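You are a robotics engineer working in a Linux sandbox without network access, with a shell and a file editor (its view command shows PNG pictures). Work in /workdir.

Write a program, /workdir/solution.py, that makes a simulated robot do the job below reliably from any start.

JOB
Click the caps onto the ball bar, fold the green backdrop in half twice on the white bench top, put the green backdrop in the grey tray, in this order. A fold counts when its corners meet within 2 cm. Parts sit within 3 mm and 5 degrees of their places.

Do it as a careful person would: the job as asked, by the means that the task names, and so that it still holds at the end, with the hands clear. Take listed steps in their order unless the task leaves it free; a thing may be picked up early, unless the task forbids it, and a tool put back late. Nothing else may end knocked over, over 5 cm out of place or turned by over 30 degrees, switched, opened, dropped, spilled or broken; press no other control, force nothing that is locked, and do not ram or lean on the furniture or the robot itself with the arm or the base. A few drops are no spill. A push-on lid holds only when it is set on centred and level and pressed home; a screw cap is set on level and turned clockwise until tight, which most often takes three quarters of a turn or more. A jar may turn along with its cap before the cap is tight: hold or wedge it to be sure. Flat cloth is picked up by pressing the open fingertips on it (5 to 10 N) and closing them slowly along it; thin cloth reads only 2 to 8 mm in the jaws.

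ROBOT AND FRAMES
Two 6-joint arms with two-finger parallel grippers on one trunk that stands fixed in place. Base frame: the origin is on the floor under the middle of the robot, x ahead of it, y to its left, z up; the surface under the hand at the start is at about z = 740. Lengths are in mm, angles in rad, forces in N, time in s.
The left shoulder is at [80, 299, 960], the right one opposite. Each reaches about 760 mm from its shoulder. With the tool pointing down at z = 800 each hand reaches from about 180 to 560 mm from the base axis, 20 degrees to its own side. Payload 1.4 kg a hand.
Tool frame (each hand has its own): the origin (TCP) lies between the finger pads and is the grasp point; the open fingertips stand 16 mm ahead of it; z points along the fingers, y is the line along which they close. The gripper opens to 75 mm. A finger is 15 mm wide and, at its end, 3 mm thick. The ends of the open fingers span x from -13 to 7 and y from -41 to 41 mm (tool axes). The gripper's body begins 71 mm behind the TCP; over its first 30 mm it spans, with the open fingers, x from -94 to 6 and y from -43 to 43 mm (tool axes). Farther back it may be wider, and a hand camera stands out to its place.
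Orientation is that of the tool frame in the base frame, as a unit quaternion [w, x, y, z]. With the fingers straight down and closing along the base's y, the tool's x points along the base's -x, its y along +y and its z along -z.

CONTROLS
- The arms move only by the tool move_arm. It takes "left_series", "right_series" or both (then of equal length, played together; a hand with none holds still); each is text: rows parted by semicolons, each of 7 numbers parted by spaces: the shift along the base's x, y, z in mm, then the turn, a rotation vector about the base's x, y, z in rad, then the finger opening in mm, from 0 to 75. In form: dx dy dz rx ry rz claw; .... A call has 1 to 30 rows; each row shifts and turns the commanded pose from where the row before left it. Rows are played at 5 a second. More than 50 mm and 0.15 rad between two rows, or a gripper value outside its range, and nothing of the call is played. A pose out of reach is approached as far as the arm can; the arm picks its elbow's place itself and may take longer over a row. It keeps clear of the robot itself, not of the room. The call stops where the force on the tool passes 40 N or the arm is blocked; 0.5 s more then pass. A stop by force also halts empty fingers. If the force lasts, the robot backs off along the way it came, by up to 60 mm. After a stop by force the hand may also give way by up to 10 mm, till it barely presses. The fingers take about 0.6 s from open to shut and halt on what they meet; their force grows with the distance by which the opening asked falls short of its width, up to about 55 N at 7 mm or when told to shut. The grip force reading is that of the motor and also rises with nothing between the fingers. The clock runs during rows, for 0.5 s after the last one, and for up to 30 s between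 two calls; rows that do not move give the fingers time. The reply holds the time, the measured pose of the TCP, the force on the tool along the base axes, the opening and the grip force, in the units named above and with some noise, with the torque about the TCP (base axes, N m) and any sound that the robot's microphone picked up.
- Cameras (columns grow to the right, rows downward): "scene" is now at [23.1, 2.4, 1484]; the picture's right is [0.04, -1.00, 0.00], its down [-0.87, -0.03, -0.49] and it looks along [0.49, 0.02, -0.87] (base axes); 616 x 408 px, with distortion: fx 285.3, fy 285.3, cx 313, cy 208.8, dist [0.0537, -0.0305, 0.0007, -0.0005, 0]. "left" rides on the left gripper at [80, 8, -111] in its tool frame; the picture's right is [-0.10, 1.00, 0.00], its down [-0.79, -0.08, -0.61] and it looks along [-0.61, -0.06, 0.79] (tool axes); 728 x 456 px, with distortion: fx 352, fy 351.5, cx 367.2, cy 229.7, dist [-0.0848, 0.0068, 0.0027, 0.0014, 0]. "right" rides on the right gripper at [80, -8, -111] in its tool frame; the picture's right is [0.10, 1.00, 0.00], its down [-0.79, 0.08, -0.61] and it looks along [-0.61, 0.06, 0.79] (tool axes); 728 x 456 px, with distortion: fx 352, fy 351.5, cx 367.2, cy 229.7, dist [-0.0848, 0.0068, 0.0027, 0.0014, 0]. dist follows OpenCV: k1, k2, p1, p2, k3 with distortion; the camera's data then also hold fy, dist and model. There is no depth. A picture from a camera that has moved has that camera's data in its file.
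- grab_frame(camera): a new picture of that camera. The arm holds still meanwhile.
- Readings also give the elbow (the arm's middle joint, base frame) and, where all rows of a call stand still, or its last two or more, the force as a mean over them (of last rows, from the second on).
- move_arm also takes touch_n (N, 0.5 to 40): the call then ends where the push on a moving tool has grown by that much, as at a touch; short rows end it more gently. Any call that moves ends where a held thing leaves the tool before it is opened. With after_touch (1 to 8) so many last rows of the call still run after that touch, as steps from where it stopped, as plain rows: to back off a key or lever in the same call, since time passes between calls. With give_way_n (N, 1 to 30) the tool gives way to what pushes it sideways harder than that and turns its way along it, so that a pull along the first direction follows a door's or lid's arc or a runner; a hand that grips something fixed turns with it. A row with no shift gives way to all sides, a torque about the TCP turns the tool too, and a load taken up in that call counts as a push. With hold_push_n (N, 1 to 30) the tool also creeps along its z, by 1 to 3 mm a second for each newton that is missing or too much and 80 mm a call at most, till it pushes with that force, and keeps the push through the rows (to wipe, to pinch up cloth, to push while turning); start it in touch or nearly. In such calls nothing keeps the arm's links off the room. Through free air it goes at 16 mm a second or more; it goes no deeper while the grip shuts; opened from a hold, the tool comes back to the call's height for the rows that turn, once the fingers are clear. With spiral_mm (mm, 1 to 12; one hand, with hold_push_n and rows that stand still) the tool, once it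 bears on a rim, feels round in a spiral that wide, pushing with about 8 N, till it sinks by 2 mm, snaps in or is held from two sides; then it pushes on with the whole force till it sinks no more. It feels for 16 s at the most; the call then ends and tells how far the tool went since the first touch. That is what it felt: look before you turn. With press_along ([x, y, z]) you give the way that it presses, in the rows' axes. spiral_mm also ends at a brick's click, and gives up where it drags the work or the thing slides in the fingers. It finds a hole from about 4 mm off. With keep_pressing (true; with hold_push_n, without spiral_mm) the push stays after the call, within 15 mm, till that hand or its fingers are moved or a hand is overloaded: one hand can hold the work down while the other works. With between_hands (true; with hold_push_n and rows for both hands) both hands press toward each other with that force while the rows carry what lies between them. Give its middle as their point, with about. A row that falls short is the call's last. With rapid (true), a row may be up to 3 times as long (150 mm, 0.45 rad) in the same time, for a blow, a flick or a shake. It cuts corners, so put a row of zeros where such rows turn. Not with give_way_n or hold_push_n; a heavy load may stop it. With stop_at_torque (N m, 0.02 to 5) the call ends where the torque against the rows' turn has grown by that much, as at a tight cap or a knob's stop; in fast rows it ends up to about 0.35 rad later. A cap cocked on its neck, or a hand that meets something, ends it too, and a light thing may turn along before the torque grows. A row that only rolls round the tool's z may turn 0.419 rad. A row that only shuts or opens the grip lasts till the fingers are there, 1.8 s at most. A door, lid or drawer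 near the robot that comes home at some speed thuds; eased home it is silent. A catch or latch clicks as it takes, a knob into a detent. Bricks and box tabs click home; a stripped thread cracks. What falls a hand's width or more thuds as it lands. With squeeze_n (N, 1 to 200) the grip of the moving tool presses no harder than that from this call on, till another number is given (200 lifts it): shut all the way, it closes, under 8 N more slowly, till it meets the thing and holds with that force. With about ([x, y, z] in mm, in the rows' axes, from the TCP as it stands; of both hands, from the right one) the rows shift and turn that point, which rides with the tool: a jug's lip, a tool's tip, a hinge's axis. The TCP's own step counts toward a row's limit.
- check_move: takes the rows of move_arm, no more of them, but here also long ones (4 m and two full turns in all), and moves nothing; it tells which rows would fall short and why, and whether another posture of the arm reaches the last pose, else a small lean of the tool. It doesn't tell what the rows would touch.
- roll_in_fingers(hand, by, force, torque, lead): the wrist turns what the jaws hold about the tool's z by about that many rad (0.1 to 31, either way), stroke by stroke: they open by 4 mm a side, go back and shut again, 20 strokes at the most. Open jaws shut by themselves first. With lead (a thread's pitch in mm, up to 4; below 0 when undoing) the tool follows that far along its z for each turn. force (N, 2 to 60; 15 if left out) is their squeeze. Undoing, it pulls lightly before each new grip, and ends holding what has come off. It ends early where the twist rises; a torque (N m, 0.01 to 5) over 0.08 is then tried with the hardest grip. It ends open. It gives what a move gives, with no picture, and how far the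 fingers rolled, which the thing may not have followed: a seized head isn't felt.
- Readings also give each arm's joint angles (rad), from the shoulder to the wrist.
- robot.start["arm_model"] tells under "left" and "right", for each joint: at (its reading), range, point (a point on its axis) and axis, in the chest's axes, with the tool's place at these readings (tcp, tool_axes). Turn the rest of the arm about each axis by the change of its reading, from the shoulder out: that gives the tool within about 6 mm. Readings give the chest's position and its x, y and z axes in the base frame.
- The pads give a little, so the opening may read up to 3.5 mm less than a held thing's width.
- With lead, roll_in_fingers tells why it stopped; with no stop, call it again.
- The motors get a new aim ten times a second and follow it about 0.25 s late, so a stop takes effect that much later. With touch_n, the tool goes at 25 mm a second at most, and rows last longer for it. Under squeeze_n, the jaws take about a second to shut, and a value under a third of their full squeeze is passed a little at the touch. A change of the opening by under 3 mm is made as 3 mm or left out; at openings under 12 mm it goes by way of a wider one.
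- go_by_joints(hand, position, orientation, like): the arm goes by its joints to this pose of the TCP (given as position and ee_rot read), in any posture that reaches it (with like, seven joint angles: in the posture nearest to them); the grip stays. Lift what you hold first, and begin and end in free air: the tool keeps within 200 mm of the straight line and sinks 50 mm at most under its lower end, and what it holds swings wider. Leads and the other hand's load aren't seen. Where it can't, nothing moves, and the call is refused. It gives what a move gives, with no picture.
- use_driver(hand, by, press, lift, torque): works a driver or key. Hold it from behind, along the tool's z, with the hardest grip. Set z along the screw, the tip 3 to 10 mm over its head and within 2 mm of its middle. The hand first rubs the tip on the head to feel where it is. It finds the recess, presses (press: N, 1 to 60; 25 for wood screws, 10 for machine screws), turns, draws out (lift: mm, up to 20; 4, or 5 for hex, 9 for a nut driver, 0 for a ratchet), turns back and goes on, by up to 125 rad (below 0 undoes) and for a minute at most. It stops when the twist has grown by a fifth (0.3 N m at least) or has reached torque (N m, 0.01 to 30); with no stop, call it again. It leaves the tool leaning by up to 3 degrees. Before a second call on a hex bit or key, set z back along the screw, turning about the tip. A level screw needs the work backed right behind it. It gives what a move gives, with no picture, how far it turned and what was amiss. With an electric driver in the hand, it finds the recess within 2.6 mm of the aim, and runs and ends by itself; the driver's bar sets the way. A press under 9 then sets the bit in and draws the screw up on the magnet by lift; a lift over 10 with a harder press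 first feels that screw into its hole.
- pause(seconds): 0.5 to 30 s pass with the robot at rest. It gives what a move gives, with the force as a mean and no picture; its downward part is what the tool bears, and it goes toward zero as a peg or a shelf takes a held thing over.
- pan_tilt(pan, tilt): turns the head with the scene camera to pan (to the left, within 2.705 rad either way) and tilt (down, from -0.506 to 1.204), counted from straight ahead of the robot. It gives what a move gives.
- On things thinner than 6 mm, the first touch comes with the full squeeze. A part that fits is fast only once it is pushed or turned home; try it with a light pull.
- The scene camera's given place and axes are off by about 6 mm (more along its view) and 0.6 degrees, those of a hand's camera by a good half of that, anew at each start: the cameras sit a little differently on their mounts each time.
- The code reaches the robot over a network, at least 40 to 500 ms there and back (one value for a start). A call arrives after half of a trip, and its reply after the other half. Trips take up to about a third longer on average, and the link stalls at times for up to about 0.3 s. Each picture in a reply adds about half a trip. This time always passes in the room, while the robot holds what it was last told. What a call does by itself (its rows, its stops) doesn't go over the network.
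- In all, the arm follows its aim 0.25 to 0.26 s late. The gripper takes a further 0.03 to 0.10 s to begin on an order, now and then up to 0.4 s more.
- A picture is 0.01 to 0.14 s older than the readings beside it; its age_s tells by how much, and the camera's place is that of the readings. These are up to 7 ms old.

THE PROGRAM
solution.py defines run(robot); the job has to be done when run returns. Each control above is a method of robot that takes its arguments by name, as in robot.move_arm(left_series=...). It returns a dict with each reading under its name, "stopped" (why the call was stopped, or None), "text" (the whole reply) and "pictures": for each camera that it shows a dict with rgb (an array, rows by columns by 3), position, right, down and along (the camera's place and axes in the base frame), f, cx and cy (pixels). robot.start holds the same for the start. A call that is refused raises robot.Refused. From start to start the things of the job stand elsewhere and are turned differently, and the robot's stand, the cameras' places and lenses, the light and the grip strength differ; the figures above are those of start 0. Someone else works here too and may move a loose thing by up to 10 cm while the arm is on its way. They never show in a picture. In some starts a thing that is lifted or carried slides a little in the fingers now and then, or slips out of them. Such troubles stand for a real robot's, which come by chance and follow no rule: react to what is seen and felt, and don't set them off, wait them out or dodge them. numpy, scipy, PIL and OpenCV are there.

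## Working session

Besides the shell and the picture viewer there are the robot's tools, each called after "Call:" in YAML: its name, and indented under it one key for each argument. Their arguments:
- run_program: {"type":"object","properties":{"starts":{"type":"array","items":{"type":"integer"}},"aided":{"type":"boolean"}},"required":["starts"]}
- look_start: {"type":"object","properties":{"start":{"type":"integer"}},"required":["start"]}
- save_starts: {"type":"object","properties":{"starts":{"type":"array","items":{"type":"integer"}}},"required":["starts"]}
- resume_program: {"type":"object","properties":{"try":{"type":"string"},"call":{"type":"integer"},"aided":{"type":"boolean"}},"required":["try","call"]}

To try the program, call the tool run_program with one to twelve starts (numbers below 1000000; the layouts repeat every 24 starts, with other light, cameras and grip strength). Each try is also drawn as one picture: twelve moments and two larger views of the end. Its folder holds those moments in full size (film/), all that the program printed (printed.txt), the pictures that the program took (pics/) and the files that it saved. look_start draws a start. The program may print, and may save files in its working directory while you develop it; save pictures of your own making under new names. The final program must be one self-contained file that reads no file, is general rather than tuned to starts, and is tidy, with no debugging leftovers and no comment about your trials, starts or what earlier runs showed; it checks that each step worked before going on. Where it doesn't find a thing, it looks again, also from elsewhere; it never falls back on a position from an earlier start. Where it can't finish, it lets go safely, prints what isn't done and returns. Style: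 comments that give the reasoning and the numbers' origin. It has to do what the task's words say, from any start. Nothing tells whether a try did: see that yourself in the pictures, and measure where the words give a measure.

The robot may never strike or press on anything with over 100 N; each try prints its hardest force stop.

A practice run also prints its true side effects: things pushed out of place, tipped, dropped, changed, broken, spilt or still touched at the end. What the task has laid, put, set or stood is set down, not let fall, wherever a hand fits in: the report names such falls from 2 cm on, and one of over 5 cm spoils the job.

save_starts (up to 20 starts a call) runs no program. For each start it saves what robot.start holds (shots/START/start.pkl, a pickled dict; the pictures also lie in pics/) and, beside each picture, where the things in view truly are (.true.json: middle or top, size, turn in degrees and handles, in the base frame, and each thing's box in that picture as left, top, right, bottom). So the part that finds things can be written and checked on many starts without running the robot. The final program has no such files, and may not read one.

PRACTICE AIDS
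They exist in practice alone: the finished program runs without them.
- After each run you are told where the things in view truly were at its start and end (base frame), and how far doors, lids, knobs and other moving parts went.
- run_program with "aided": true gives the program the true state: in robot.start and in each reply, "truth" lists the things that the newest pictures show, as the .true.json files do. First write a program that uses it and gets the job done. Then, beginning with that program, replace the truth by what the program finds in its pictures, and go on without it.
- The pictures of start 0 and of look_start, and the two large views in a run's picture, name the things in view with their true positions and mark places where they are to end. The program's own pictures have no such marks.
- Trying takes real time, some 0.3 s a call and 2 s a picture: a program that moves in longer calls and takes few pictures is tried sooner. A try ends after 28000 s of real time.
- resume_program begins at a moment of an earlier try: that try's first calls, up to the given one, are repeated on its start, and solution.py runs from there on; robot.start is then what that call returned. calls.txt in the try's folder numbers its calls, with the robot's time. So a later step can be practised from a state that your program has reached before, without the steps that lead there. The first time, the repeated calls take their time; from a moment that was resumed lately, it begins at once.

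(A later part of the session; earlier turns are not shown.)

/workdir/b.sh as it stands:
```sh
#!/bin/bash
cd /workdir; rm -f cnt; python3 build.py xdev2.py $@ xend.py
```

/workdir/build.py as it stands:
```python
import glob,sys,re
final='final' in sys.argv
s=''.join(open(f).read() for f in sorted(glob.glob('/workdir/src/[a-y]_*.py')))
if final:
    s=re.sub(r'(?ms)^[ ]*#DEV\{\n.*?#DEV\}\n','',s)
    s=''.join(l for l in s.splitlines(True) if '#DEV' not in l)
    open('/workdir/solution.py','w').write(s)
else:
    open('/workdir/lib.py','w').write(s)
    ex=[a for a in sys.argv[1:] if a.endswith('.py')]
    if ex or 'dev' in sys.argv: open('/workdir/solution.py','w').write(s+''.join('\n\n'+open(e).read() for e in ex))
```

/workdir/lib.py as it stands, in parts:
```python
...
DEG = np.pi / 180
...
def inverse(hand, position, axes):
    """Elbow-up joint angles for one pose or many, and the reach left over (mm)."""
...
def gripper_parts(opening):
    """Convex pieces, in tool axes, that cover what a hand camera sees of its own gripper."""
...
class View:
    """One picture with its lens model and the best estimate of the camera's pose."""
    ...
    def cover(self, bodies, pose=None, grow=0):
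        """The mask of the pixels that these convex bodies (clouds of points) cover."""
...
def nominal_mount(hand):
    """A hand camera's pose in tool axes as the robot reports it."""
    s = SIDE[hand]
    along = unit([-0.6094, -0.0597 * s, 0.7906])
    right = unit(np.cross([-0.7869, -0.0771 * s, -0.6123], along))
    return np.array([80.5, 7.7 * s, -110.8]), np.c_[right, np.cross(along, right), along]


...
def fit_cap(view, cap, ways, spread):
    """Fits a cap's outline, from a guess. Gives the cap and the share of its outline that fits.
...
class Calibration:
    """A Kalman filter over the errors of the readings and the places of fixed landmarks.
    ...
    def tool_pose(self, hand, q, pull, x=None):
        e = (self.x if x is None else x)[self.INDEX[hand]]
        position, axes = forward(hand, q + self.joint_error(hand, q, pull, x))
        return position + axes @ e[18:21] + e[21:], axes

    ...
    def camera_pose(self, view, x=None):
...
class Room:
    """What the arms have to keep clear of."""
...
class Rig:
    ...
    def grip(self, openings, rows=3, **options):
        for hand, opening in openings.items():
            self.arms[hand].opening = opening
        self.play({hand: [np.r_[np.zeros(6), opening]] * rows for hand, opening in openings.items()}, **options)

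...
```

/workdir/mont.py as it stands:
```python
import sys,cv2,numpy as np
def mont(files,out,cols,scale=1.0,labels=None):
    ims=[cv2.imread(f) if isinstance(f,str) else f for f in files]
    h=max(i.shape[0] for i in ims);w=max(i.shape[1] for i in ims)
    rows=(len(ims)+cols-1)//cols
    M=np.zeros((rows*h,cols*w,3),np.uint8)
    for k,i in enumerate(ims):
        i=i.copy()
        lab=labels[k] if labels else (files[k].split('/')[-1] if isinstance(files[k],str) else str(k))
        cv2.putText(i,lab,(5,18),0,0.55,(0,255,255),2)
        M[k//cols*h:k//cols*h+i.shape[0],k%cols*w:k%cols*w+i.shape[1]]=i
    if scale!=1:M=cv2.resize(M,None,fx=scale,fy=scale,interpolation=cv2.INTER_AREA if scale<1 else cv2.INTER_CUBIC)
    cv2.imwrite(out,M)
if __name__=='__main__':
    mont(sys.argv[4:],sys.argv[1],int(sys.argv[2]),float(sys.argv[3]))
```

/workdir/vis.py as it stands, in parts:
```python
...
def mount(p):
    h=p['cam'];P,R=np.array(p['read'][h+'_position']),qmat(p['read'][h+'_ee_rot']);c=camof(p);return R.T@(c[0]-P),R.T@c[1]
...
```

```bash
cd /workdir/runs/222_start241 && ls pics | tr '\n' ' ' | sed 's/\.json//g; s/[0-9a-z_]*\.png//g' ; echo; cut -c1-110 calls.txt | sed -n '60,160p'
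```

```text
000_left  000_right  000_scene  003_scene  006_left  010_left  014_left  019_left  026_left  030_left  033_left  037_scene  040_left  045_left  053_left  064_scene  067_left  072_left  080_left  090_scene  093_left  098_left  107_left  111_left  126_left  152_left  167_scene  170_left  175_left  182_left  
60 126.0 s move_arm
61 127.4 s move_arm
62 129.0 s move_arm
63 131.3 s move_arm
64 131.4 s grab_frame
65 139.0 s check_move
66 142.5 s move_arm
67 145.7 s move_arm
68 147.6 s move_arm
69 150.4 s move_arm
70 150.6 s check_move
71 154.2 s move_arm
72 154.4 s grab_frame
73 155.1 s check_move
74 158.2 s move_arm
75 158.3 s grab_frame
76 166.2 s check_move
77 168.0 s move_arm
78 169.3 s move_arm
79 169.4 s grab_frame
80 171.1 s move_arm
81 172.2 s move_arm
82 173.8 s move_arm
83 174.9 s move_arm
84 176.4 s move_arm
85 177.9 s move_arm
86 180.9 s move_arm
87 181.0 s grab_frame
88 181.6 s check_move
89 187.2 s move_arm
90 187.4 s grab_frame
91 189.0 s move_arm
92 190.1 s move_arm
93 191.1 s move_arm
94 193.8 s move_arm
95 195.9 s move_arm
96 197.1 s move_arm
97 198.4 s move_arm
98 199.7 s move_arm
99 200.9 s move_arm
100 202.2 s move_arm
101 203.3 s move_arm
102 205.8 s move_arm
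103 206.7 s go_by_joints
104 206.8 s grab_frame
105 208.9 s move_arm
106 210.1 s move_arm
107 211.1 s move_arm
108 212.2 s move_arm
109 213.3 s move_arm
110 214.3 s move_arm
111 215.4 s move_arm
112 216.4 s move_arm
113 217.5 s move_arm
114 218.6 s move_arm
115 219.6 s move_arm
116 220.7 s move_arm
117 221.8 s move_arm
118 222.8 s move_arm
119 223.9 s move_arm
120 226.5 s move_arm
121 228.6 s move_arm
122 229.9 s move_arm
123 231.1 s move_arm
124 232.4 s move_arm
125 233.6 s move_arm
126 236.3 s move_arm
127 236.5 s grab_frame
128 238.3 s move_arm
129 239.4 s move_arm
130 240.5 s move_arm
131 243.3 s move_arm
132 245.4 s move_arm
133 253.2 s check_move
134 258.2 s move_arm
135 261.5 s move_arm
136 262.6 s move_arm
137 265.2 s move_arm
138 265.4 s check_move
139 268.4 s move_arm
140 268.6 s grab_frame
141 269.5 s check_move
142 272.5 s move_arm
143 272.6 s grab_frame
144 282.6 s check_move
145 285.2 s move_arm
146 286.5 s move_arm
147 286.6 s grab_frame
148 288.3 s move_arm
149 290.0 s move_arm
150 291.0 s move_arm
151 292.3 s move_arm
152 293.9 s move_arm
153 296.1 s move_arm
154 296.3 s grab_frame
155 310.2 s move_arm
156 311.7 s move_arm
157 313.0 s move_arm
158 313.2 s check_move
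159 316.4 s move_arm
```

```bash
cd /workdir && ls runs/222_start241/pics/*.png | xargs -n1 basename | tr '\n' ' '; P=runs/222_start241/pics; python3 mont.py m.png 3 0.6 $P/053_left.png $P/072_left.png $P/080_left.png $P/093_left.png $P/098_left.png $P/107_left.png $P/111_left.png $P/126_left.png $P/152_left.png $P/170_left.png $P/175_left.png $P/182_left.png; cat src/f_main.py; grep -n "def let_go" -A28 src/*.py
```

```text
000_left.png 000_right.png 000_scene.png 003_scene.png 006_left.png 010_left.png 014_left.png 019_left.png 026_left.png 030_left.png 033_left.png 037_scene.png 040_left.png 045_left.png 053_left.png 064_scene.png 067_left.png 072_left.png 080_left.png 090_scene.png 093_left.png 098_left.png 107_left.png 111_left.png 126_left.png 152_left.png 167_scene.png 170_left.png 175_left.png 182_left.png 

# --------------------------------------------------------------------------------------
# The job
# --------------------------------------------------------------------------------------

STEPS = {"caps": "click the caps onto the ball bar", "fold": "fold the backdrop twice",
         "stow": "put the backdrop in the tray"}


def run(robot):
    rig, done = Rig(robot), set()
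    try:
        get_bearings(rig)
        click_caps(rig)
        done.add("caps")
        fold_and_stow(rig, done)
    except (Failure, Stopped, robot.Refused) as trouble:
        P("FAILED", repr(trouble))  #DEV
        print(f"Gave up: {trouble}. Not done:", "; ".join(text for step, text in STEPS.items() if step not in done))
        try:
            let_go(rig)
            rig.go_home(*SIDE)
        except (Stopped, robot.Refused):
            print("A hand could not be taken back to its resting place.")
src/c_motion.py:333:def let_go(rig):
src/c_motion.py-334-    """Sets down whatever the hands hold, where they are, and lifts them clear."""
src/c_motion.py-335-    for hand in SIDE:
src/c_motion.py-336-        rig.anchor(hand)
src/c_motion.py-337-    full = {hand: arm for hand, arm in rig.arms.items() if arm.opening == 0 and arm.width > 0.8}
src/c_motion.py-338-    if full:
src/c_motion.py-339-        try:
src/c_motion.py-340-            rig.lines({hand: [shifted(arm.target, min(BENCH_Z + 30 - arm.target[0][2], 0) * UP)]
src/c_motion.py-341-                       for hand, arm in full.items()}, 10, touch_n=15)
src/c_motion.py-342-        except Stopped:
src/c_motion.py-343-            pass  # it has touched down
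src/c_motion.py-344-        try:
src/c_motion.py-345-            rig.grip({hand: min(arm.width + 25, OPEN) for hand, arm in full.items()})
src/c_motion.py-346-        except Stopped:
src/c_motion.py-347-            pass
src/c_motion.py-348-    for hand in SIDE:
src/c_motion.py-349-        rig.back_off(hand)
src/c_motion.py-350-
src/c_motion.py-351-
src/c_motion.py-352-# --------------------------------------------------------------------------------------
src/c_motion.py-353-# Looking round
src/c_motion.py-354-# --------------------------------------------------------------------------------------
src/c_motion.py-355-
src/c_motion.py-356-def viewpoints(rig, hand, target, ranges):
src/c_motion.py-357-    """Comfortable poses from which a hand's camera sees a point past its fingers, and the camera's places."""
src/c_motion.py-358-    turns = grid(np.arange(-120, 121, 20), np.arange(-30, 61, 15), (-30, 0, 30)) * DEG
src/c_motion.py-359-    axes = np.array([tool_axes(*row) for row in turns])[:, None]
src/c_motion.py-360-    sights = np.array([reach * unit([-0.36, across, 1]) for reach in ranges for across in (-0.35, 0, 0.35)])
src/c_motion.py-361-    eyes = (target - (axes @ sights[..., None])[..., 0]).reshape(-1, 3)
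```

View /workdir/m.png

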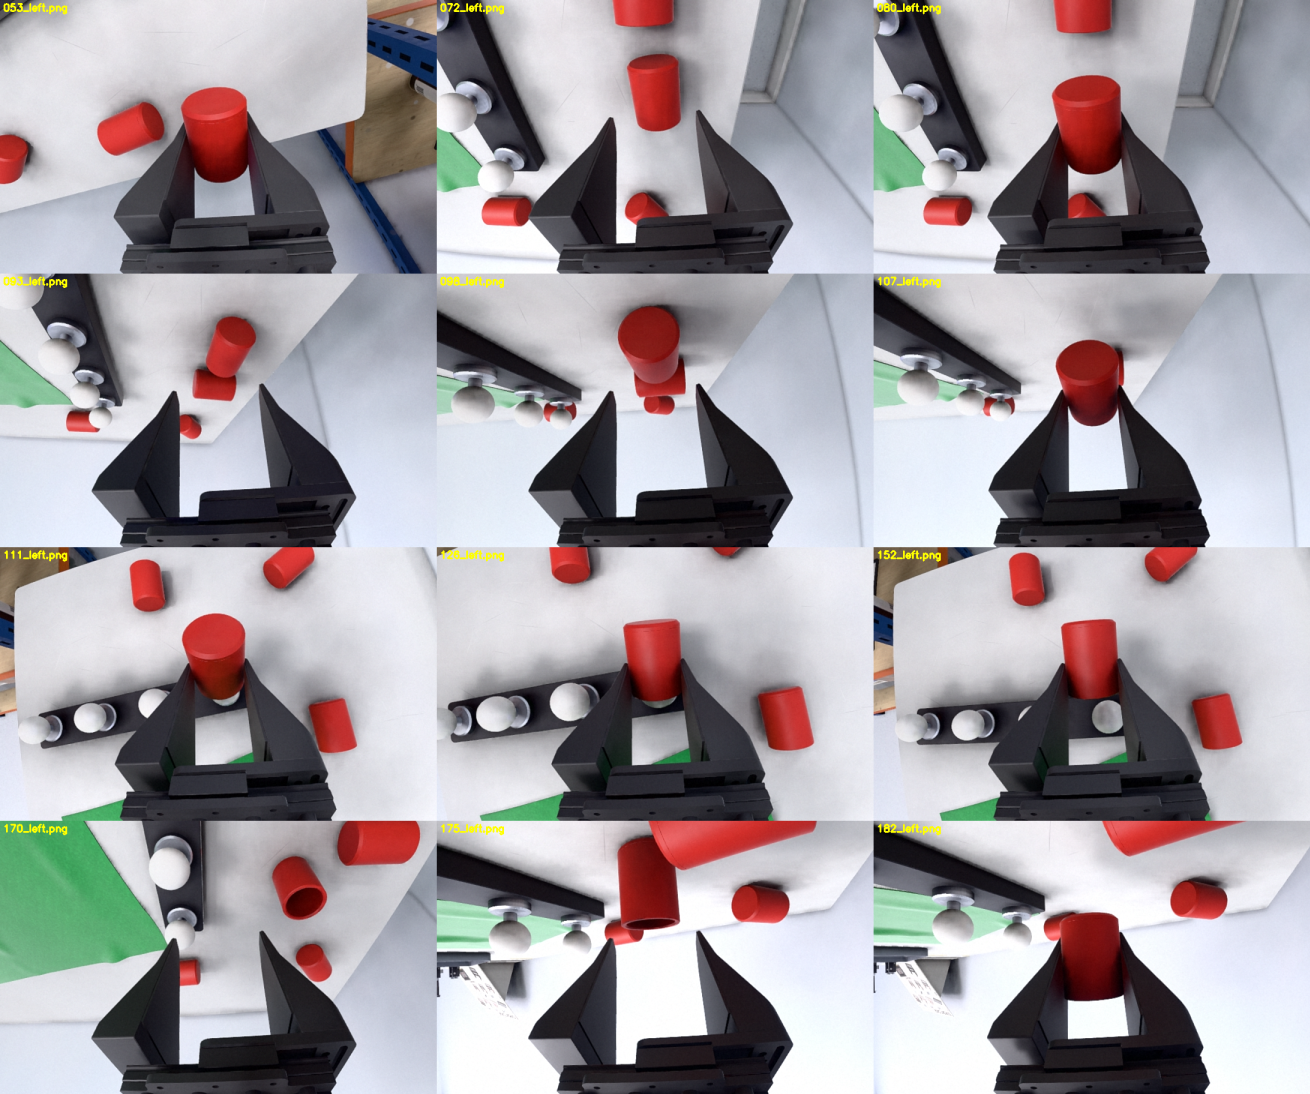

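```bash
cd /workdir && cat x94.py && grep -n "def fit_cap" -A48 src/b_vision.py && grep -n "def match_cap" -A26 src/b_vision.py && sed -n 1,122p src/b_zroom.py && ./b.sh x94.py
```

```text
def capst(rig,tag):
    a=rig.arms['left'];P(tag,'t',rig.reply['time'],a.pose[0],'e',a.pose[0]-a.target[0],turn_between(a.target[1],a.pose[1])/DEG,'F',a.force,'w',a.width,[(c['centre'],c['yaw'],c['tilt']) for c in T(rig,'sphere cap') if np.linalg.norm((c['centre']-a.pose[0])[:2])<65])
_settle=Rig.settle
def settle(self,hand,pose=None,within=1.2,tries=14):
    n=len(getattr(self,'misses',[]));m=_settle(self,hand,pose,within,tries)
    if len(getattr(self,'misses',[]))-n>7:P('  SLOWSETTLE',np.array(self.misses[n:]),self.arms[hand].q.round(2).tolist())
    return m
Rig.settle=settle
_travel=Rig.travel
def travel(self,hand,pose,opening=None,held=None):
    try:return _travel(self,hand,pose,opening,held)
    except Stopped as e:
        if 'clear way' in str(e) and not getattr(self,'dumped',0):self.dumped=1;dump(self,'tight.pkl',goal=(hand,pose,opening,held))
        raise
Rig.travel=travel
_survey=survey_caps
def survey_caps(rig):
    _survey(rig);rig.n=getattr(rig,'n',0)+1;dump(rig,f'caps{rig.n}.pkl');P('  true',[np.round(c['centre']).astype(int).tolist() for c in T(rig,'sphere cap')])
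def run(robot):
    rig=Rig(robot);get_bearings(rig);click_caps(rig);P('CAPS DONE',rig.reply['time'])
290:def fit_cap(view, cap, ways, spread):
291-    """Fits a cap's outline, from a guess. Gives the cap and the share of its outline that fits.
292-
293-    `ways` are the motions allowed, as rows (shift, turn about its centre), and `spread` how
294-    far each is likely to go.
295-    """
296-    ways, x = np.array(ways, float), np.zeros(len(ways))
297-    scale = view.focal[0] / np.linalg.norm(cap[0] - view.pose[0])
298-    for reach in np.maximum(np.array([5, 3, 1.5, 1]) * scale, 2):
299-        centre, axis = nudged(cap, x @ ways)
300-        body, facing = cap_body(centre, axis), unit(view.pose[0] - centre) @ axis
301-        if abs(facing) > 0.9:  # seen this nearly end on, the side mirrors the room and is not red
302-            body = body[(body - centre) @ axis * facing > 0]
303-        points, pixels, normals = view.outline(body, gap=2 + scale)
304-        found, strength = view.find_edges("red", pixels, normals, reach, view.hidden)
305-        local, good = (points - centre) @ turn((x @ ways)[3:]), strength > 0.05
306-        if good.sum() < 10:
307-            return cap, 0.0
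308-
309-        def misfit(y):
310-            place, offsets = nudged((cap[0], local.T), y @ ways)
311-            return ((view.pixels(place + offsets.T) - found) * normals).sum(1)[good] - BLUR_SHRINK
312-
313-        x, _, r = robust_step(misfit, x, np.diag(1 / np.square(spread)), np.array(spread) / 100, reach / 3)
314-    return nudged(cap, x @ ways), np.sum(np.abs(r) < max(1, 0.6 * scale)) / len(points)
315-
316-
317-def fit_resting_cap(view, cap):
318-    """Fits a cap that rests on something: its place, its heading, and a little its height."""
319-    return fit_cap(view, cap, np.eye(6)[[0, 1, 2, 5]], [15, 15, 1.5, 0.3])
320-
321-
322-def find_cap(view, near, reach):
323-    """The cap, lying or standing on the bench, within `reach` mm of a point; None if there is none."""
324-    for reach in (reach, 6):
325-        guesses = [(raised(near, LYING_Z), level(a)) for a in np.arange(0, 180, 12) * DEG]
326-        cap, contrast = match_cap(view, guesses + [(raised(near, STANDING_Z), -UP)], reach)
327-        if contrast < 0.3:
328-            return None
329-        near = cap[0]
330-    cap, share = fit_resting_cap(view, cap)
331-    view.cap_fit = (contrast, share)  #DEV
332-    return cap if share > 0.4 else None
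333-
334-
335-def end_brightness(view, cap):
336-    """The end of a cap that faces the camera: its outward axis, how squarely it shows, and
337-    how bright its middle is against its rim. An open end has a dark middle."""
338-    centre, axis = cap
271:def match_cap(view, caps, reach):
272-    """Slides each guess at a cap up to `reach` mm over the picture to meet a red outline.
273-
274-    Gives the best one, moved there along its own level, and its mean contrast.
275-    """
276-    best = (None, 0.0)
277-    redness = np.where(view.hidden, np.nan, np.clip(view.field["red"], 0, 0.3) / 0.3)
278-    for centre, axis in caps:
279-        _, pixels, normals = view.outline(cap_body(centre, axis), gap=3)
280-        scale = view.focal[0] / np.linalg.norm(centre - view.pose[0])
281-        shifts = grid(*[np.arange(-reach, reach + 1, 1.5) * scale] * 2)
282-        spots, probe = pixels + shifts[:, None], max(1.3, 2 * scale) * normals
283-        inside, outside = (view.sample(redness, spots + side * probe, np.nan) for side in (-1, 1))
284-        score = np.nan_to_num(inside - outside, nan=0.2).sum(1) / max(len(pixels), 1)
285-        if score.max() > best[1]:
286-            best = (view.on_plane(view.pixels(centre) + shifts[score.argmax()], centre[2]), axis), score.max()
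287-    return best
288-
289-
290-def fit_cap(view, cap, ways, spread):
291-    """Fits a cap's outline, from a guess. Gives the cap and the share of its outline that fits.
292-
293-    `ways` are the motions allowed, as rows (shift, turn about its centre), and `spread` how
294-    far each is likely to go.
295-    """
296-    ways, x = np.array(ways, float), np.zeros(len(ways))
297-    scale = view.focal[0] / np.linalg.norm(cap[0] - view.pose[0])


# --------------------------------------------------------------------------------------
# Clearances
# --------------------------------------------------------------------------------------

ARM_BALLS = 15  # how many of body_balls belong to the arm's links


def hand_balls(hand, opening):
    """Rows (x, y, z, radius), in tool axes, of points and balls that outline a gripper."""
    balls = [[x, s * (opening / 2 + depth), z, 0] for s in (1, -1) for z, back, thickness in FINGER_SECTIONS
             for x in np.linspace(7, back, int((7 - back) / 16) + 2)
             for depth in ({thickness, 1} if z < 0 else {thickness})]
    balls += [[x, y, z, 0] for x in (6, -27, -60, -94) for y in (-45, -22, 0, 22, 45) for z in (-64, -100)]
    s = SIDE[hand]
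    balls += [[87, 9 * s, -120, 18], [55, 5 * s, -121, 7], [25, 3 * s, -121, 7]]  # the camera on its stalk
    return np.array(balls + [[-44, 0, -125, 32], [-44, 0, -166, 38]], float)


def body_balls(hand, pose, opening):
    """Centres and radii of the gripper's balls, then the arm's, for one pose or many."""
    position, axes = pose
    local = hand_balls(hand, opening)
    q = inverse(hand, position, axes)[0][..., None, :]
    # In the arm's upright plane, a point is the complex number (outward + i * upward).
    upper = 1j * np.exp(-1j * q[..., 1])
    fore = upper * np.exp(-1j * q[..., 2])
    elbow = 20 + UPPER_ARM * upper
    plane = np.concatenate([20 + UPPER_ARM * upper * np.linspace(0.2, 0.8, 5), elbow + fore * [25j, 40 + 45j],
                            elbow + fore * (np.linspace(40, FOREARM[0], 7) + 1j * FOREARM[2]),
                            elbow + fore * (FOREARM[0] + 1j * FOREARM[2] + 40 * np.exp(-1j * q[..., 3]))], -1)
    azimuth = -SIDE[hand] * q[..., 0]
    links = arm_root(hand) + np.stack([plane.real * np.cos(azimuth), plane.real * np.sin(azimuth), plane.imag], -1)
    centres = position[..., None, :] + local[:, :3] @ np.swapaxes(axes, -1, -2)
    return np.concatenate([centres, links], -2), np.r_[local[:, 3], [45] * 5, 68, 68, [42] * 7, 38]


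def gap_between(first, second):
    """The least distance between two sets of balls."""
    apart = np.linalg.norm(first[0][..., :, None, :] - second[0][..., None, :, :], axis=-1)
    return (apart - first[1][:, None] - second[1]).min((-1, -2))


def box_distance(points, low, high):
    out = np.maximum(np.asarray(low) - points, points - np.asarray(high))
    return np.minimum(out.max(-1), 0) + np.linalg.norm(np.maximum(out, 0), axis=-1)


def cylinder_distance(points, centre, axis, radius, length):
    along = (points - centre) @ axis
    across = np.sqrt(np.maximum(((points - centre) ** 2).sum(-1) - along ** 2, 0)) - radius
    along = np.abs(along) - length / 2
    return np.minimum(np.maximum(across, along), 0) + np.hypot(np.maximum(across, 0), np.maximum(along, 0))


# The room as measured in pictures, in the bar's frame (along it, across it, height).
BENCH_LOW, BENCH_HIGH = np.array([-180.0, -780]), np.array([410.0, 225])  # the part used for the job
RACK_CORNER = (-280.0, 190.0)
# The robot's own platform, widened by the 10 mm that its motion planner keeps off it.
PLATFORM_LOW, PLATFORM_HIGH = (-500, -455, 784), (175, 455, 903)


class Room:
    """What the arms have to keep clear of."""

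    def __init__(self, calibration):
        self.calibration = calibration
        self.frame = None  # the bar's pose as first found; the furniture is placed by it
        self.caps = []  # the loose ones, as (centre, axis toward the open end)
        self.capped = set()
        self.tray = None  # (x, y, heading)

    def inside_bench(self, points):
        """How far points are inside the bench top's outline."""
        local = in_frame(self.frame, points)[..., :2]
        return np.minimum(local - BENCH_LOW, BENCH_HIGH - local).min(-1)

    def seat(self, ball):
        return from_frame(self.calibration.bar, [BALL_SPOTS[ball], 0, SEATED_Z])

    def distance(self, points, cap=None, ball=None):
        """From each point to the nearest thing on or behind the bench, but for one cap or ball."""
        local, slab = in_frame(self.frame, points), np.array([BAR_LENGTH / 2, BAR_WIDTH / 2, BAR_TOP])
        found = [BENCH_HIGH[0] - local[..., 0],  # the wall behind the bench
                 box_distance(in_frame(self.calibration.bar, points), -slab, slab)]
        found += [cylinder_distance(points, self.seat(k), UP, CAP_RADIUS, CAP_LENGTH) if k in self.capped else
                  cylinder_distance(points, self.seat(k) - 5 * UP, UP, COLLAR_RADIUS, CAP_LENGTH)
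                  for k in range(4) if k != ball]
        found += [cylinder_distance(points, *other, CAP_RADIUS, CAP_LENGTH) for other in self.caps if other is not cap]
        if self.tray is not None:
            local = in_frame(self.tray, points)
            found.append(np.maximum(box_distance(local, (*-TRAY_HALF, 0), (*TRAY_HALF, TRAY_RIM)),
                                    -box_distance(local, (*(4 - TRAY_HALF), 0), (*(TRAY_HALF - 4), 2000))))
        return np.min(found, 0)

    def clearance(self, hand, pose, opening, **spared):
        """How far the arm is from touching anything. The fingertips may go down to the bench.

        The farther a part is behind the fingertips, the less surely it is placed, so it is
        counted up to 6 mm larger.
        """
        centres, radii = body_balls(hand, pose, opening)
        radii = radii + 6 * np.clip(np.r_[(-hand_balls(hand, opening)[:, 2] - 10) / 60, np.ones(ARM_BALLS)], 0, 1)
        tips = np.r_[hand_balls(hand, opening)[:, 2] > 0, np.zeros(ARM_BALLS, bool)]
        height = centres[..., 2] - BENCH_Z
        gap = np.minimum(self.distance(centres, **spared), np.where(tips & (height > 1.5), height + 10, height)) - radii
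        gripper = centres[..., :-ARM_BALLS, :]
        own = np.minimum(box_distance(gripper, PLATFORM_LOW, PLATFORM_HIGH),
                         cylinder_distance(gripper, arm_root(hand), UP, 66, 220)) - radii[:-ARM_BALLS]
        # The elbow may have to pass the rack closely. Its outline includes a margin, so a mm counts as four.
        rack = box_distance(in_frame(self.frame, centres),
                            (-2000, RACK_CORNER[1], 0), (RACK_CORNER[0], 2000, 2000)) - radii
        return np.minimum(np.minimum(gap, 4 * rack).min(-1), own.min(-1))

    def ease(self, hand, pose, opening, **spared):
        """For many poses, the least of: clearance, reach left over, and joint travel left (100 to a rad)."""
        q, spare = self.calibration.motor_angles(hand, pose)
        rating = np.minimum(spare, 100 * np.minimum(q - JOINT_LOW, JOINT_HIGH - q).min(-1))
        some = rating > 0
        rating[some] = np.minimum(rating[some], self.clearance(hand, (pose[0][some], pose[1][some]), opening, **spared))
        return rating
```

Call:
resume_program:
  try: "222_start241"
  call: 139
  aided: true

```text
start 241: the program ran to its end; ended at 269 s after 0 calls; force stops 0; side effects: none; picture: runs/223_start241/film.png
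truly, at the start (base frame, mm): sphere cap middle [388.0, 440.0, 759.0], turned -104.0 degrees; sphere cap middle [473.0, 442.0, 759.0], turned -176.0 degrees; sphere cap middle [641.0, 232.0, 759.0], turned 90.0 degrees; sphere cap middle [644.0, 425.0, 759.0], turned -149.0 degrees; green backdrop middle [479.0, 13.0, 741.0], its own corners [[302.0, 180.0, 741.0], [352.0, -196.0, 741.0], [657.0, -154.0, 741.0], [604.0, 221.0, 742.0]], 99% lying open; white bench top top [548.0, -295.0, 740.0], turned -90.0 degrees; tray top [464.0, -370.0, 744.0], turned -88.0 degrees; ball bar middle [433.0, 290.0, 771.0], turned -90.0 degrees
truly, at the end (base frame, mm): sphere cap middle [507.0, 374.0, 765.0], turned 151.0 degrees; sphere cap middle [471.0, 438.0, 759.0], turned 179.0 degrees; sphere cap middle [641.0, 232.0, 759.0], turned 90.0 degrees; sphere cap middle [644.0, 425.0, 759.0], turned -149.0 degrees; green backdrop middle [479.0, 13.0, 741.0], its own corners [[302.0, 180.0, 741.0], [352.0, -196.0, 741.0], [657.0, -154.0, 741.0], [604.0, 221.0, 742.0]], 99% lying open; white bench top top [548.0, -295.0, 740.0], turned -90.0 degrees; tray top [464.0, -370.0, 744.0], turned -88.0 degrees; ball bar middle [430.0, 273.0, 771.0], turned -98.0 degrees; grey tray middle [464.0, -370.0, 752.0], turned -88.0 degrees; hexagon post middle [401.0, -546.0, 776.0], turned -90.0 degrees
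```

```bash
cd /workdir && cat runs/223_start241/log.txt | head; grep -n "class Rig" -A32 src/c_motion.py; grep -n "def get_bearings" -A40 src/c_motion.py
```

```text
EXC KeyError('left') ["run:rig=Rig(robot);get_bearings(rig);click_caps(rig);P('CAPS DONE',rig.rep", 'get_bearings:calibration.mount[hand] = fit_mount(View(hand, rig.robot.start["pictur']
97:class Rig:
98-    """Moves the arms in true coordinates and takes calibrated pictures."""
99-
100-    def __init__(self, robot):
101-        self.robot = robot
102-        self.calibration = Calibration()
103-        self.room = Room(self.calibration)
104-        self.arms = {hand: Arm(hand, self.calibration, robot.start) for hand in SIDE}
105-        self.reply = robot.start
106-        self.clicks = 0
107-        self.head = None
108-
109-    def note(self, reply):
110-        self.reply = reply
111-        self.clicks += "snap" in reply["text"] or "click" in reply["text"]
112-        for arm in self.arms.values():
113-            arm.read(reply)
114-        return reply
115-
116-    def play(self, rows, **options):
117-        """Plays {hand: rows} together, splitting rows that are too long for move_arm."""
118-        count = max(len(series) for series in rows.values())
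119-        table = np.array([list(series) + [np.r_[np.zeros(6), series[-1][6]]] * (count - len(series))
120-                          for series in rows.values()])
121-        size = np.maximum(np.linalg.norm(table[..., :3], axis=2) / ROW_SHIFT,
122-                          np.linalg.norm(table[..., 3:6], axis=2) / ROW_TURN)
123-        parts = np.maximum(np.ceil(size.max(0)), 1).astype(int)
124-        table[..., :6] /= parts[:, None]
125-        table = np.repeat(table, parts, axis=1)
126-        for first in range(0, table.shape[1], 30):
127-            series = {hand + "_series": as_text(part[first:first + 30]) for hand, part in zip(rows, table)}
128-            self.note(self.robot.move_arm(**series, **options))
129-            if self.reply["stopped"] or "out of reach" in self.reply["text"]:
406:def get_bearings(rig):
407-    """Fits the hand cameras' mounts, finds the bar and calibrates the left arm on it."""
408-    calibration = rig.calibration
409-    for hand in SIDE:
410-        calibration.mount[hand] = fit_mount(View(hand, rig.robot.start["pictures"][hand]))[0]
411-    rig.swing({hand: rig.arms[hand].angles(HOME[hand]) for hand in SIDE})  # straight up, into free air
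412-    for pan, tilt in HEAD_TURNS:
413-        rig.turn_head(pan, tilt)
414-        view = rig.look("scene")
415-        found = find_bar(view)
416-        if found is not None:
417-            calibration.set_landmark("bar", found, [15, 15, 3 * DEG])
418-            if calibration.see_bar(view):
419-                break
420-    else:
421-        raise Failure("the ball bar was not found")
422-    rig.room.frame = calibration.bar.copy()
423-    target = raised(calibration.bar, BAR_TOP)
424-    if not calibrate(rig, "left", target, lambda view: track_bar(rig, view), 7, (290, 360), 1.3):
425-        raise Failure("the left arm could not be calibrated")
426-    rig.room.frame = calibration.bar.copy()
```

Call:
run_program:
  starts: [241]
  aided: true

```text
start 241: the program ran to its end; ended at 450 s after 247 calls; force stops 0; side effects: none; picture: runs/224_start241/film.png
truly, at the start (base frame, mm): sphere cap middle [388.0, 440.0, 759.0], turned -104.0 degrees; sphere cap middle [473.0, 442.0, 759.0], turned -176.0 degrees; sphere cap middle [641.0, 232.0, 759.0], turned 90.0 degrees; sphere cap middle [644.0, 425.0, 759.0], turned -149.0 degrees; green backdrop middle [479.0, 13.0, 741.0], its own corners [[302.0, 180.0, 741.0], [352.0, -196.0, 741.0], [657.0, -154.0, 741.0], [604.0, 221.0, 742.0]], 99% lying open; white bench top top [548.0, -295.0, 740.0], turned -90.0 degrees; tray top [464.0, -370.0, 744.0], turned -88.0 degrees; ball bar middle [433.0, 290.0, 771.0], turned -90.0 degrees
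truly, at the end (base frame, mm): sphere cap middle [538.0, 290.0, 783.0], turned -83.0 degrees; sphere cap middle [328.0, 290.0, 783.0], turned -79.0 degrees; sphere cap middle [468.0, 290.0, 783.0], turned -81.0 degrees; sphere cap middle [398.0, 290.0, 783.0], turned -91.0 degrees; green backdrop middle [479.0, 13.0, 741.0], its own corners [[302.0, 180.0, 741.0], [352.0, -196.0, 741.0], [657.0, -154.0, 741.0], [604.0, 221.0, 742.0]], 99% lying open; white bench top top [548.0, -295.0, 740.0], turned -90.0 degrees; tray top [464.0, -370.0, 744.0], turned -88.0 degrees; ball bar middle [433.0, 290.0, 771.0], turned -90.0 degrees; grey tray middle [464.0, -370.0, 752.0], turned -88.0 degrees; hexagon post middle [401.0, -546.0, 776.0], turned -90.0 degrees
```

```bash
cd /workdir && grep -v "REPLY\|  half\|  inspect" runs/224_start241/log.txt | cut -c1-210 | head -70; grep -h "  grip " runs/2[01]*/log.txt | wc -l
```

```text
  true [[388, 440, 759], [473, 442, 759], [641, 232, 759], [644, 425, 759]]
survey 58.4 set() [[385.0, 440.0, 759.0], [471.0, 442.0, 759.0], [641.0, 233.0, 759.0], [637.0, 423.0, 765.0]] [430.4 289.2   0. ]
  take [-90.   0.   1.] direct 3.6959447449407636 pick 11.749664848352552 11.82129933431876
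  above [0.  0.7 0.5] 0.9999958891564911
  at t 79.4 [382.7 441.2 761.2] e [-0.1 -0.3 -0.1] [ 0.  -0.3 -0.4] F [1.4 0.6 2.9] w 58.0 [([388.0, 440.0, 759.0], -104.0, 90)]
  grip [ 0.2 -0.1  0. ] 0.8158132758193773 0.5327102803738317 0.46566669875739297 0.975
  lay (np.float64(11.647193145836098), (array([389.9, 439. , 762. ]), array([1., 0., 0.])), np.int64(4))
  laid t 98.9 [388.7 440.  763. ] e [-0.6 -0.4  4.7] [ 0.  -0.1 -0.1] F [-0.5  0.8 -0.3] w 57.6 [([395.0, 448.0, 759.0], 88.0, 90)]
  true [[394, 441, 759], [473, 442, 759], [641, 232, 759], [644, 425, 759]]
survey 104.8 set() [[392.0, 441.0, 759.0], [470.0, 443.0, 759.0], [640.0, 234.0, 759.0], [636.0, 424.0, 765.0]] [429.9 289.8   0. ]
  take [90.  8.  1.] direct -9.0 pick 11.931358488337478 11.93508252888985
  above [-1.   2.  -0.1] 0.999999874817577
  at t 133.4 [476.2 443.7 760.4] e [ 0.7 -2.1 -0.6] [-0.  -0.2 -0.3] F [0.5 0.4 3.1] w 57.6 [([473.0, 442.0, 759.0], -176.0, 90)]
  grip [ 0.6 -0.3  0.4] 0.9335835312867753 0.6055045871559633 0.40933766388854975 0.9243243243243243
  lay (np.float64(10.785493045283888), (array([469.9, 439.3, 762. ]), array([-0., -1.,  0.])), np.int64(13))
  laid t 152.5 [469.4 445.5 761.9] e [-0.5 -0.9  3.1] [-0.2  0.  -0.1] F [-0.1 -0.5  0.1] w 57.6 [([470.0, 437.0, 759.0], 179.0, 90)]
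  true [[394, 441, 759], [470, 437, 759], [641, 232, 759], [644, 425, 759]]
survey 159.0 set() [[392.0, 441.0, 759.0], [467.0, 437.0, 759.0], [640.0, 235.0, 759.0], [636.0, 424.0, 765.0]] [429.9 289.9   0. ]
  take [-45.   8.   1.] direct 11.650959531575426 pick 11.877508991138344 11.902364964204786
  above [-1.2 -0.1  0.7] 0.9999807902338107
  at t 181.1 [376.6 440.4 760.4] e [-1.8 -2.1 -1.4] [-0.   0.3 -0.3] F [-3.4 -2.2  4.3] w 57.6 [([394.0, 441.0, 759.0], 90.0, 90)]
  grip [-2.3 -0.1  0.8] -0.0809554811027671 0.24705882352941178 0.9846689280033791 1.0625
  grip [-3.3 -0.1  0.6] 0.3341536209645512 0.4880952380952381 0.9870809861377504 1.139240506329114
  over 3 (np.float64(0.9764705882352941), np.float64(1.612110092371738), 170) [0.3 1.9 2.7]
  over t 194.0 [534.5 292.2 851.6] e [-0.9  0.5  0. ] [ 0.1  0.2 -0. ] F [-11.    4.6   0.7] w 36.0 [([537.0, 291.0, 839.0], -83.0, 3)]
  F14 t 202.5 [534.2 290.9 794.5] e [-0.7 -2.3  0.6] [ 0.2 -0.7 -0.2] F [ 0.2 -1.6  4.7] w 36.0 [([538.0, 289.0, 784.0], -83.0, 3)]
  true [[538, 290, 783], [470, 437, 759], [641, 232, 759], [644, 425, 759]]
survey 211.8 {3} [[466.0, 437.0, 759.0], [640.0, 235.0, 759.0], [636.0, 424.0, 765.0]] [429.7 289.8   0. ]
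  take [65. 16. 10.] direct 8.67659766224331 pick 8.67659766224331 11.07167835854782
  above [-0.6 -0.3  0.5] 0.9999246966750792
  at t 240.6 [633.1 255.6 768.2] e [-3.4  2.5 -0.1] [0.  0.7 0.2] F [-8.2 -0.7  2.6] w 58.0 [([641.0, 232.0, 759.0], 90.0, 90)]
  grip [ 3.4 -1.3  1.6] 1.5391211107873233 0.6238532110091743 -0.12558797594585352 1.0102669404517455
STOPPED stopped in row 7 (left hand): the held thing left the tool; the commanded pose is now the measured one
  true [[538, 290, 783], [470, 437, 759], [616, 294, 759], [644, 425, 759]]
survey 252.5 {3} [[467.0, 438.0, 759.0], [636.0, 424.0, 765.0], [615.0, 296.0, 759.0]] [430.3 290.2   0. ]
  take [-55.  16.  10.] direct 5.81426923057787 pick 5.81426923057787 7.006840401274328
  above [ 0.9 -0.9 -0.8] 0.9999626929478008
  at t 278.3 [617.7 318.2 768.8] e [ 4.6 -0.2  1.8] [ 0.1 -1.3 -0.1] F [-0.4  0.1  2.9] w 58.0 [([616.0, 294.0, 759.0], -3.0, 90)]
  grip [-1.1 -0.2  1.9] -2.8107473690840767 0.5789473684210527 0.9020820876931316 1.0578512396694215
  grip [ 0.3  0.  -0. ] 1.0740398753569802 0.6623376623376623 0.910376542493257 0.978021978021978
  over 2 (np.float64(0.7751937984496124), np.float64(9.72801437569698), 129) [-0.8  0.2 -0.1]
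  over t 291.1 [462.9 281.7 862.3] e [-1.2 -0.1 -1.2] [ 0.   0.2 -0.1] F [-6.5  3.4  0.5] w 36.7 [([467.0, 293.0, 839.0], -81.0, 3)]
  F14 t 299.7 [462.8 278.8 806.4] e [-1.3 -3.5  0.1] [ 0.  -0.3 -0.1] F [-4.8  2.9  5.2] w 36.4 [([468.0, 290.0, 783.0], -81.0, 1)]
  true [[538, 290, 783], [470, 437, 759], [468, 290, 783], [644, 425, 759]]
survey 310.3 {2, 3} [[467.0, 438.0, 759.0], [636.0, 424.0, 765.0]] [430.  290.4   0. ]
  take [-45.   8.   1.] direct 11.779034485466882 pick 11.913701252253125 11.917710528857922
  above [-2.2  2.2 -1.1] 0.9999937115980597
  at t 337.1 [630.1 425.2 757. ] e [-0.7 -1.5 -2.8] [-0.3  0.3 -0.3] F [-5.  -0.6  3.8] w 58.3 [([644.0, 425.0, 759.0], -149.0, 90)]
  grip [-0.5 -0.1 -0.2] 1.2657159755682301 0.5232558139534884 0.9876320333748568 1.0277777777777777
  grip [ 0.3 -0.  -0.8] -0.21712342350305983 0.5232558139534884 0.9871476617914959 1.003804347826087
  over 1 (np.float64(0.932806324110672), np.float64(9.8113846391638), 253) [-0.9 -0.9 -0.8]
  over t 350.8 [394.9 289.7 848.4] e [ 0.5 -1.1 -0.3] [-0.1 -0.2 -0.1] F [ 1.  -0.4  1.3] w 37.1 [([399.0, 289.0, 841.0], -91.0, 2)]
  F8 t 358.1 [393.2 289.8 791.3] e [-1.3 -0.1  0.3] [ 0.6 -0.1 -0.4] F [-3.4  1.5  5.4] w 37.1 [([398.0, 290.0, 783.0], -91.0, 1)]
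  true [[538, 290, 783], [470, 437, 759], [468, 290, 783], [398, 290, 783]]
survey 368.0 {1, 2, 3} [[466.0, 438.0, 759.0]] [429.5 290.3   0. ]
  take [-90.   0.   1.] direct -0.1524402917320814 pick 11.65712305013679 11.72402344957371
  above [-0.2  2.3 -0. ] 0.9999932107993736
  at t 384.1 [465.4 442.2 761.3] e [0.2 3.2 0. ] [-0.  -0.1  0.3] F [1.  0.2 2.8] w 58.0 [([470.0, 437.0, 759.0], 179.0, 90)]
  grip [ 3.3 -0.2  0.5] 0.5078447757006778 0.5555555555555556 0.43866486544993366 0.9732620320855615
  lay (np.float64(11.791657560323898), (array([469.9, 439.3, 762. ]), array([1., 0., 0.])), np.int64(4))
  laid t 397.6 [471.9 443.2 761.6] e [-0.6  1.8  2.4] [-0.2  0.2  0. ] F [ 0.9  0.6 -0.9] w 58.3 [([474.0, 441.0, 759.0], 90.0, 90)]
  true [[538, 290, 783], [474, 441, 759], [468, 290, 783], [398, 290, 783]]
survey 404.4 {1, 2, 3} [[470.0, 442.0, 759.0]] [429.4 290.6   0. ]
  take [-45.   8.   1.] direct 11.803980094250225 pick 11.907952725842348 11.915877344771136
  above [-1.4  0.7  0.3] 0.9999723408698526
  at t 419.2 [458.1 443.5 759.4] e [-1.  -0.9 -1.6] [-0.4  0.2 -0.1] F [0.5 1.2 3.9] w 58.3 [([474.0, 441.0, 759.0], 90.0, 90)]
  grip [-1.3 -0.2  0.9] 0.1639168338265214 0.5176470588235295 0.9842020481435418 0.9890909090909091
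  grip [ 0.5  0.  -0.4] 0.49112588340159763 0.5116279069767442 0.9856007086773126 1.0176470588235293
  over 0 (np.float64(0.8761904761904762), np.float64(5.64086495817137), 315) [-0.1 -0.5 -0.6]
  over t 433.2 [325.1 291.2 850.3] e [ 0.8  0.1 -0.4] [-0.1 -0.2 -0. ] F [ 0.9 -0.8  3. ] w 36.4 [([330.0, 291.0, 841.0], -79.0, 1)]
390
```

```bash
cd /workdir && cat lib.py | head -20; cat > t97.py <<'EOF'
import glob,json,pickle,time
from PIL import Image
from lib import *
d='runs/222_start241'
st='runs/224_start241/caps3.pkl'
cal=Calibration();cal.__dict__.update(pickle.load(open(st,'rb'))[0])
room=Room(cal);room.__dict__.update(pickle.load(open(st+'.room','rb')))
def load(n):
    f=f'{d}/pics/{n}_left.png'
    p=json.load(open(f[:-3]+'json'));p['rgb']=np.array(Image.open(f).convert('RGB'));v=View('left',p)
    offset,facing=nominal_mount('left');axes=v.read_pose[1]@facing.T
    v.q,v.pull=inverse('left',v.read_pose[0]-axes@offset,axes)[0],np.zeros(6)
    v.hidden=v.cover(gripper_parts(36),cal.mount['left'],4);v.pose=cal.camera_pose(v);return v
def fit(v,grip):
    position,axes=cal.tool_pose('left',v.q,v.pull)
    ways=[np.r_[axes[:,k],0,0,0] for k in range(3)]+[np.r_[0,0,0,axes[:,1]]]
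    (c,a),share=fit_cap(v,(position+axes@grip[0],axes@grip[1]),ways,[4,0.7,4,4*DEG])
    return ((c-position)@axes,a@axes),share
def row(g):
    a=np.arctan2(g[1][0],g[1][2]);b=g[0][0]/g[1][0];return np.round([a/DEG,b,g[0][2]-b*g[1][2]],1)
for n in ['053','080','107','111','126','152','182']:
    v=load(n);res=[];t=time.time()
    for a in np.arange(-90,90,15)*DEG:
        ax=np.array([np.sin(a),0,np.cos(a)])
        for b in (-10,10):
            for z in (2,12):
                g,s=fit(v,(np.array([0,0,z])+b*ax,ax));g,s=fit(v,g);res.append((s,row(g),g[0].round(1)))
    res.sort(key=lambda r:-r[0]);print(n,[(round(r[0],2),r[1].tolist()) for r in res[:3]],res[0][2],round(time.time()-t,1),'tool z',cal.tool_pose('left',v.q,v.pull)[1][:,2].round(2))
EOF
python3 build.py xdev2.py >/dev/null; python3 t97.py
```

```text
"""Clicks the caps onto the ball bar, folds the backdrop twice and puts it in the tray.

The arms' readings are degrees wrong, so the hand cameras first calibrate them on the bar and
on the cloth. Everything else is planned from pictures, and after each step a new picture of
the bench decides what comes next: a thing that has been moved or has slipped is taken again.
"""

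import cv2
import numpy as np
from scipy.ndimage import maximum_filter1d
from scipy.spatial.transform import Rotation

# --------------------------------------------------------------------------------------
# Geometry. Lengths are in mm, angles in rad, and a pose is a pair (position, 3x3 axes).
# --------------------------------------------------------------------------------------

BENCH_Z = 740.0
UP = np.array([0.0, 0.0, 1.0])
SIDE = {"left": 1.0, "right": -1.0}
DEG = np.pi / 180
053 [(np.float64(0.54), [-89.4, -0.2, 0.1]), (np.float64(0.53), [-89.5, -0.2, 0.1]), (np.float64(0.53), [-87.3, -0.3, -0.3])] [ 0.2 -0.1  0.1] 0.5 tool z [-0.01 -0.01 -1.  ]
080 [(np.float64(0.6), [-87.0, -7.9, 0.3]), (np.float64(0.6), [-87.5, -7.9, 0.4]), (np.float64(0.6), [-89.2, -8.0, 0.3])] [ 7.9 -0.  -0.1] 0.4 tool z [-0.02 -0.01 -1.  ]
107 [(np.float64(0.66), [-70.6, -6.4, 21.0]), (np.float64(0.65), [-69.9, -6.6, 20.8]), (np.float64(0.65), [-70.1, -6.5, 20.9])] [ 6.1 -0.2 18.9] 0.4 tool z [ 0.69 -0.01 -0.72]
111 [(np.float64(0.74), [109.2, 6.5, 20.7]), (np.float64(0.74), [-70.1, -6.7, 20.6]), (np.float64(0.73), [107.4, 6.3, 21.0])] [ 6.2 -0.2 18.6] 0.4 tool z [ 0.09  0.7  -0.71]
126 [(np.float64(0.63), [-109.1, -5.7, 19.0]), (np.float64(0.62), [67.7, 5.9, 18.1]), (np.float64(0.62), [67.7, 5.9, 18.1])] [ 5.4  0.1 20.9] 0.5 tool z [ 0.07  0.65 -0.76]
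152 [(np.float64(0.67), [61.9, 5.1, 19.3]), (np.float64(0.67), [61.7, 5.1, 19.3]), (np.float64(0.67), [62.5, 5.1, 19.4])] [ 4.5  0.  21.7] 0.5 tool z [ 0.07  0.7  -0.71]
182 [(np.float64(0.37), [46.8, -2.4, 1.6]), (np.float64(0.37), [37.8, -4.4, 3.7]), (np.float64(0.36), [49.7, -2.0, 2.1])] [-1.7 -0.2 -0. ] 0.4 tool z [ 0.66 -0.39 -0.65]
```

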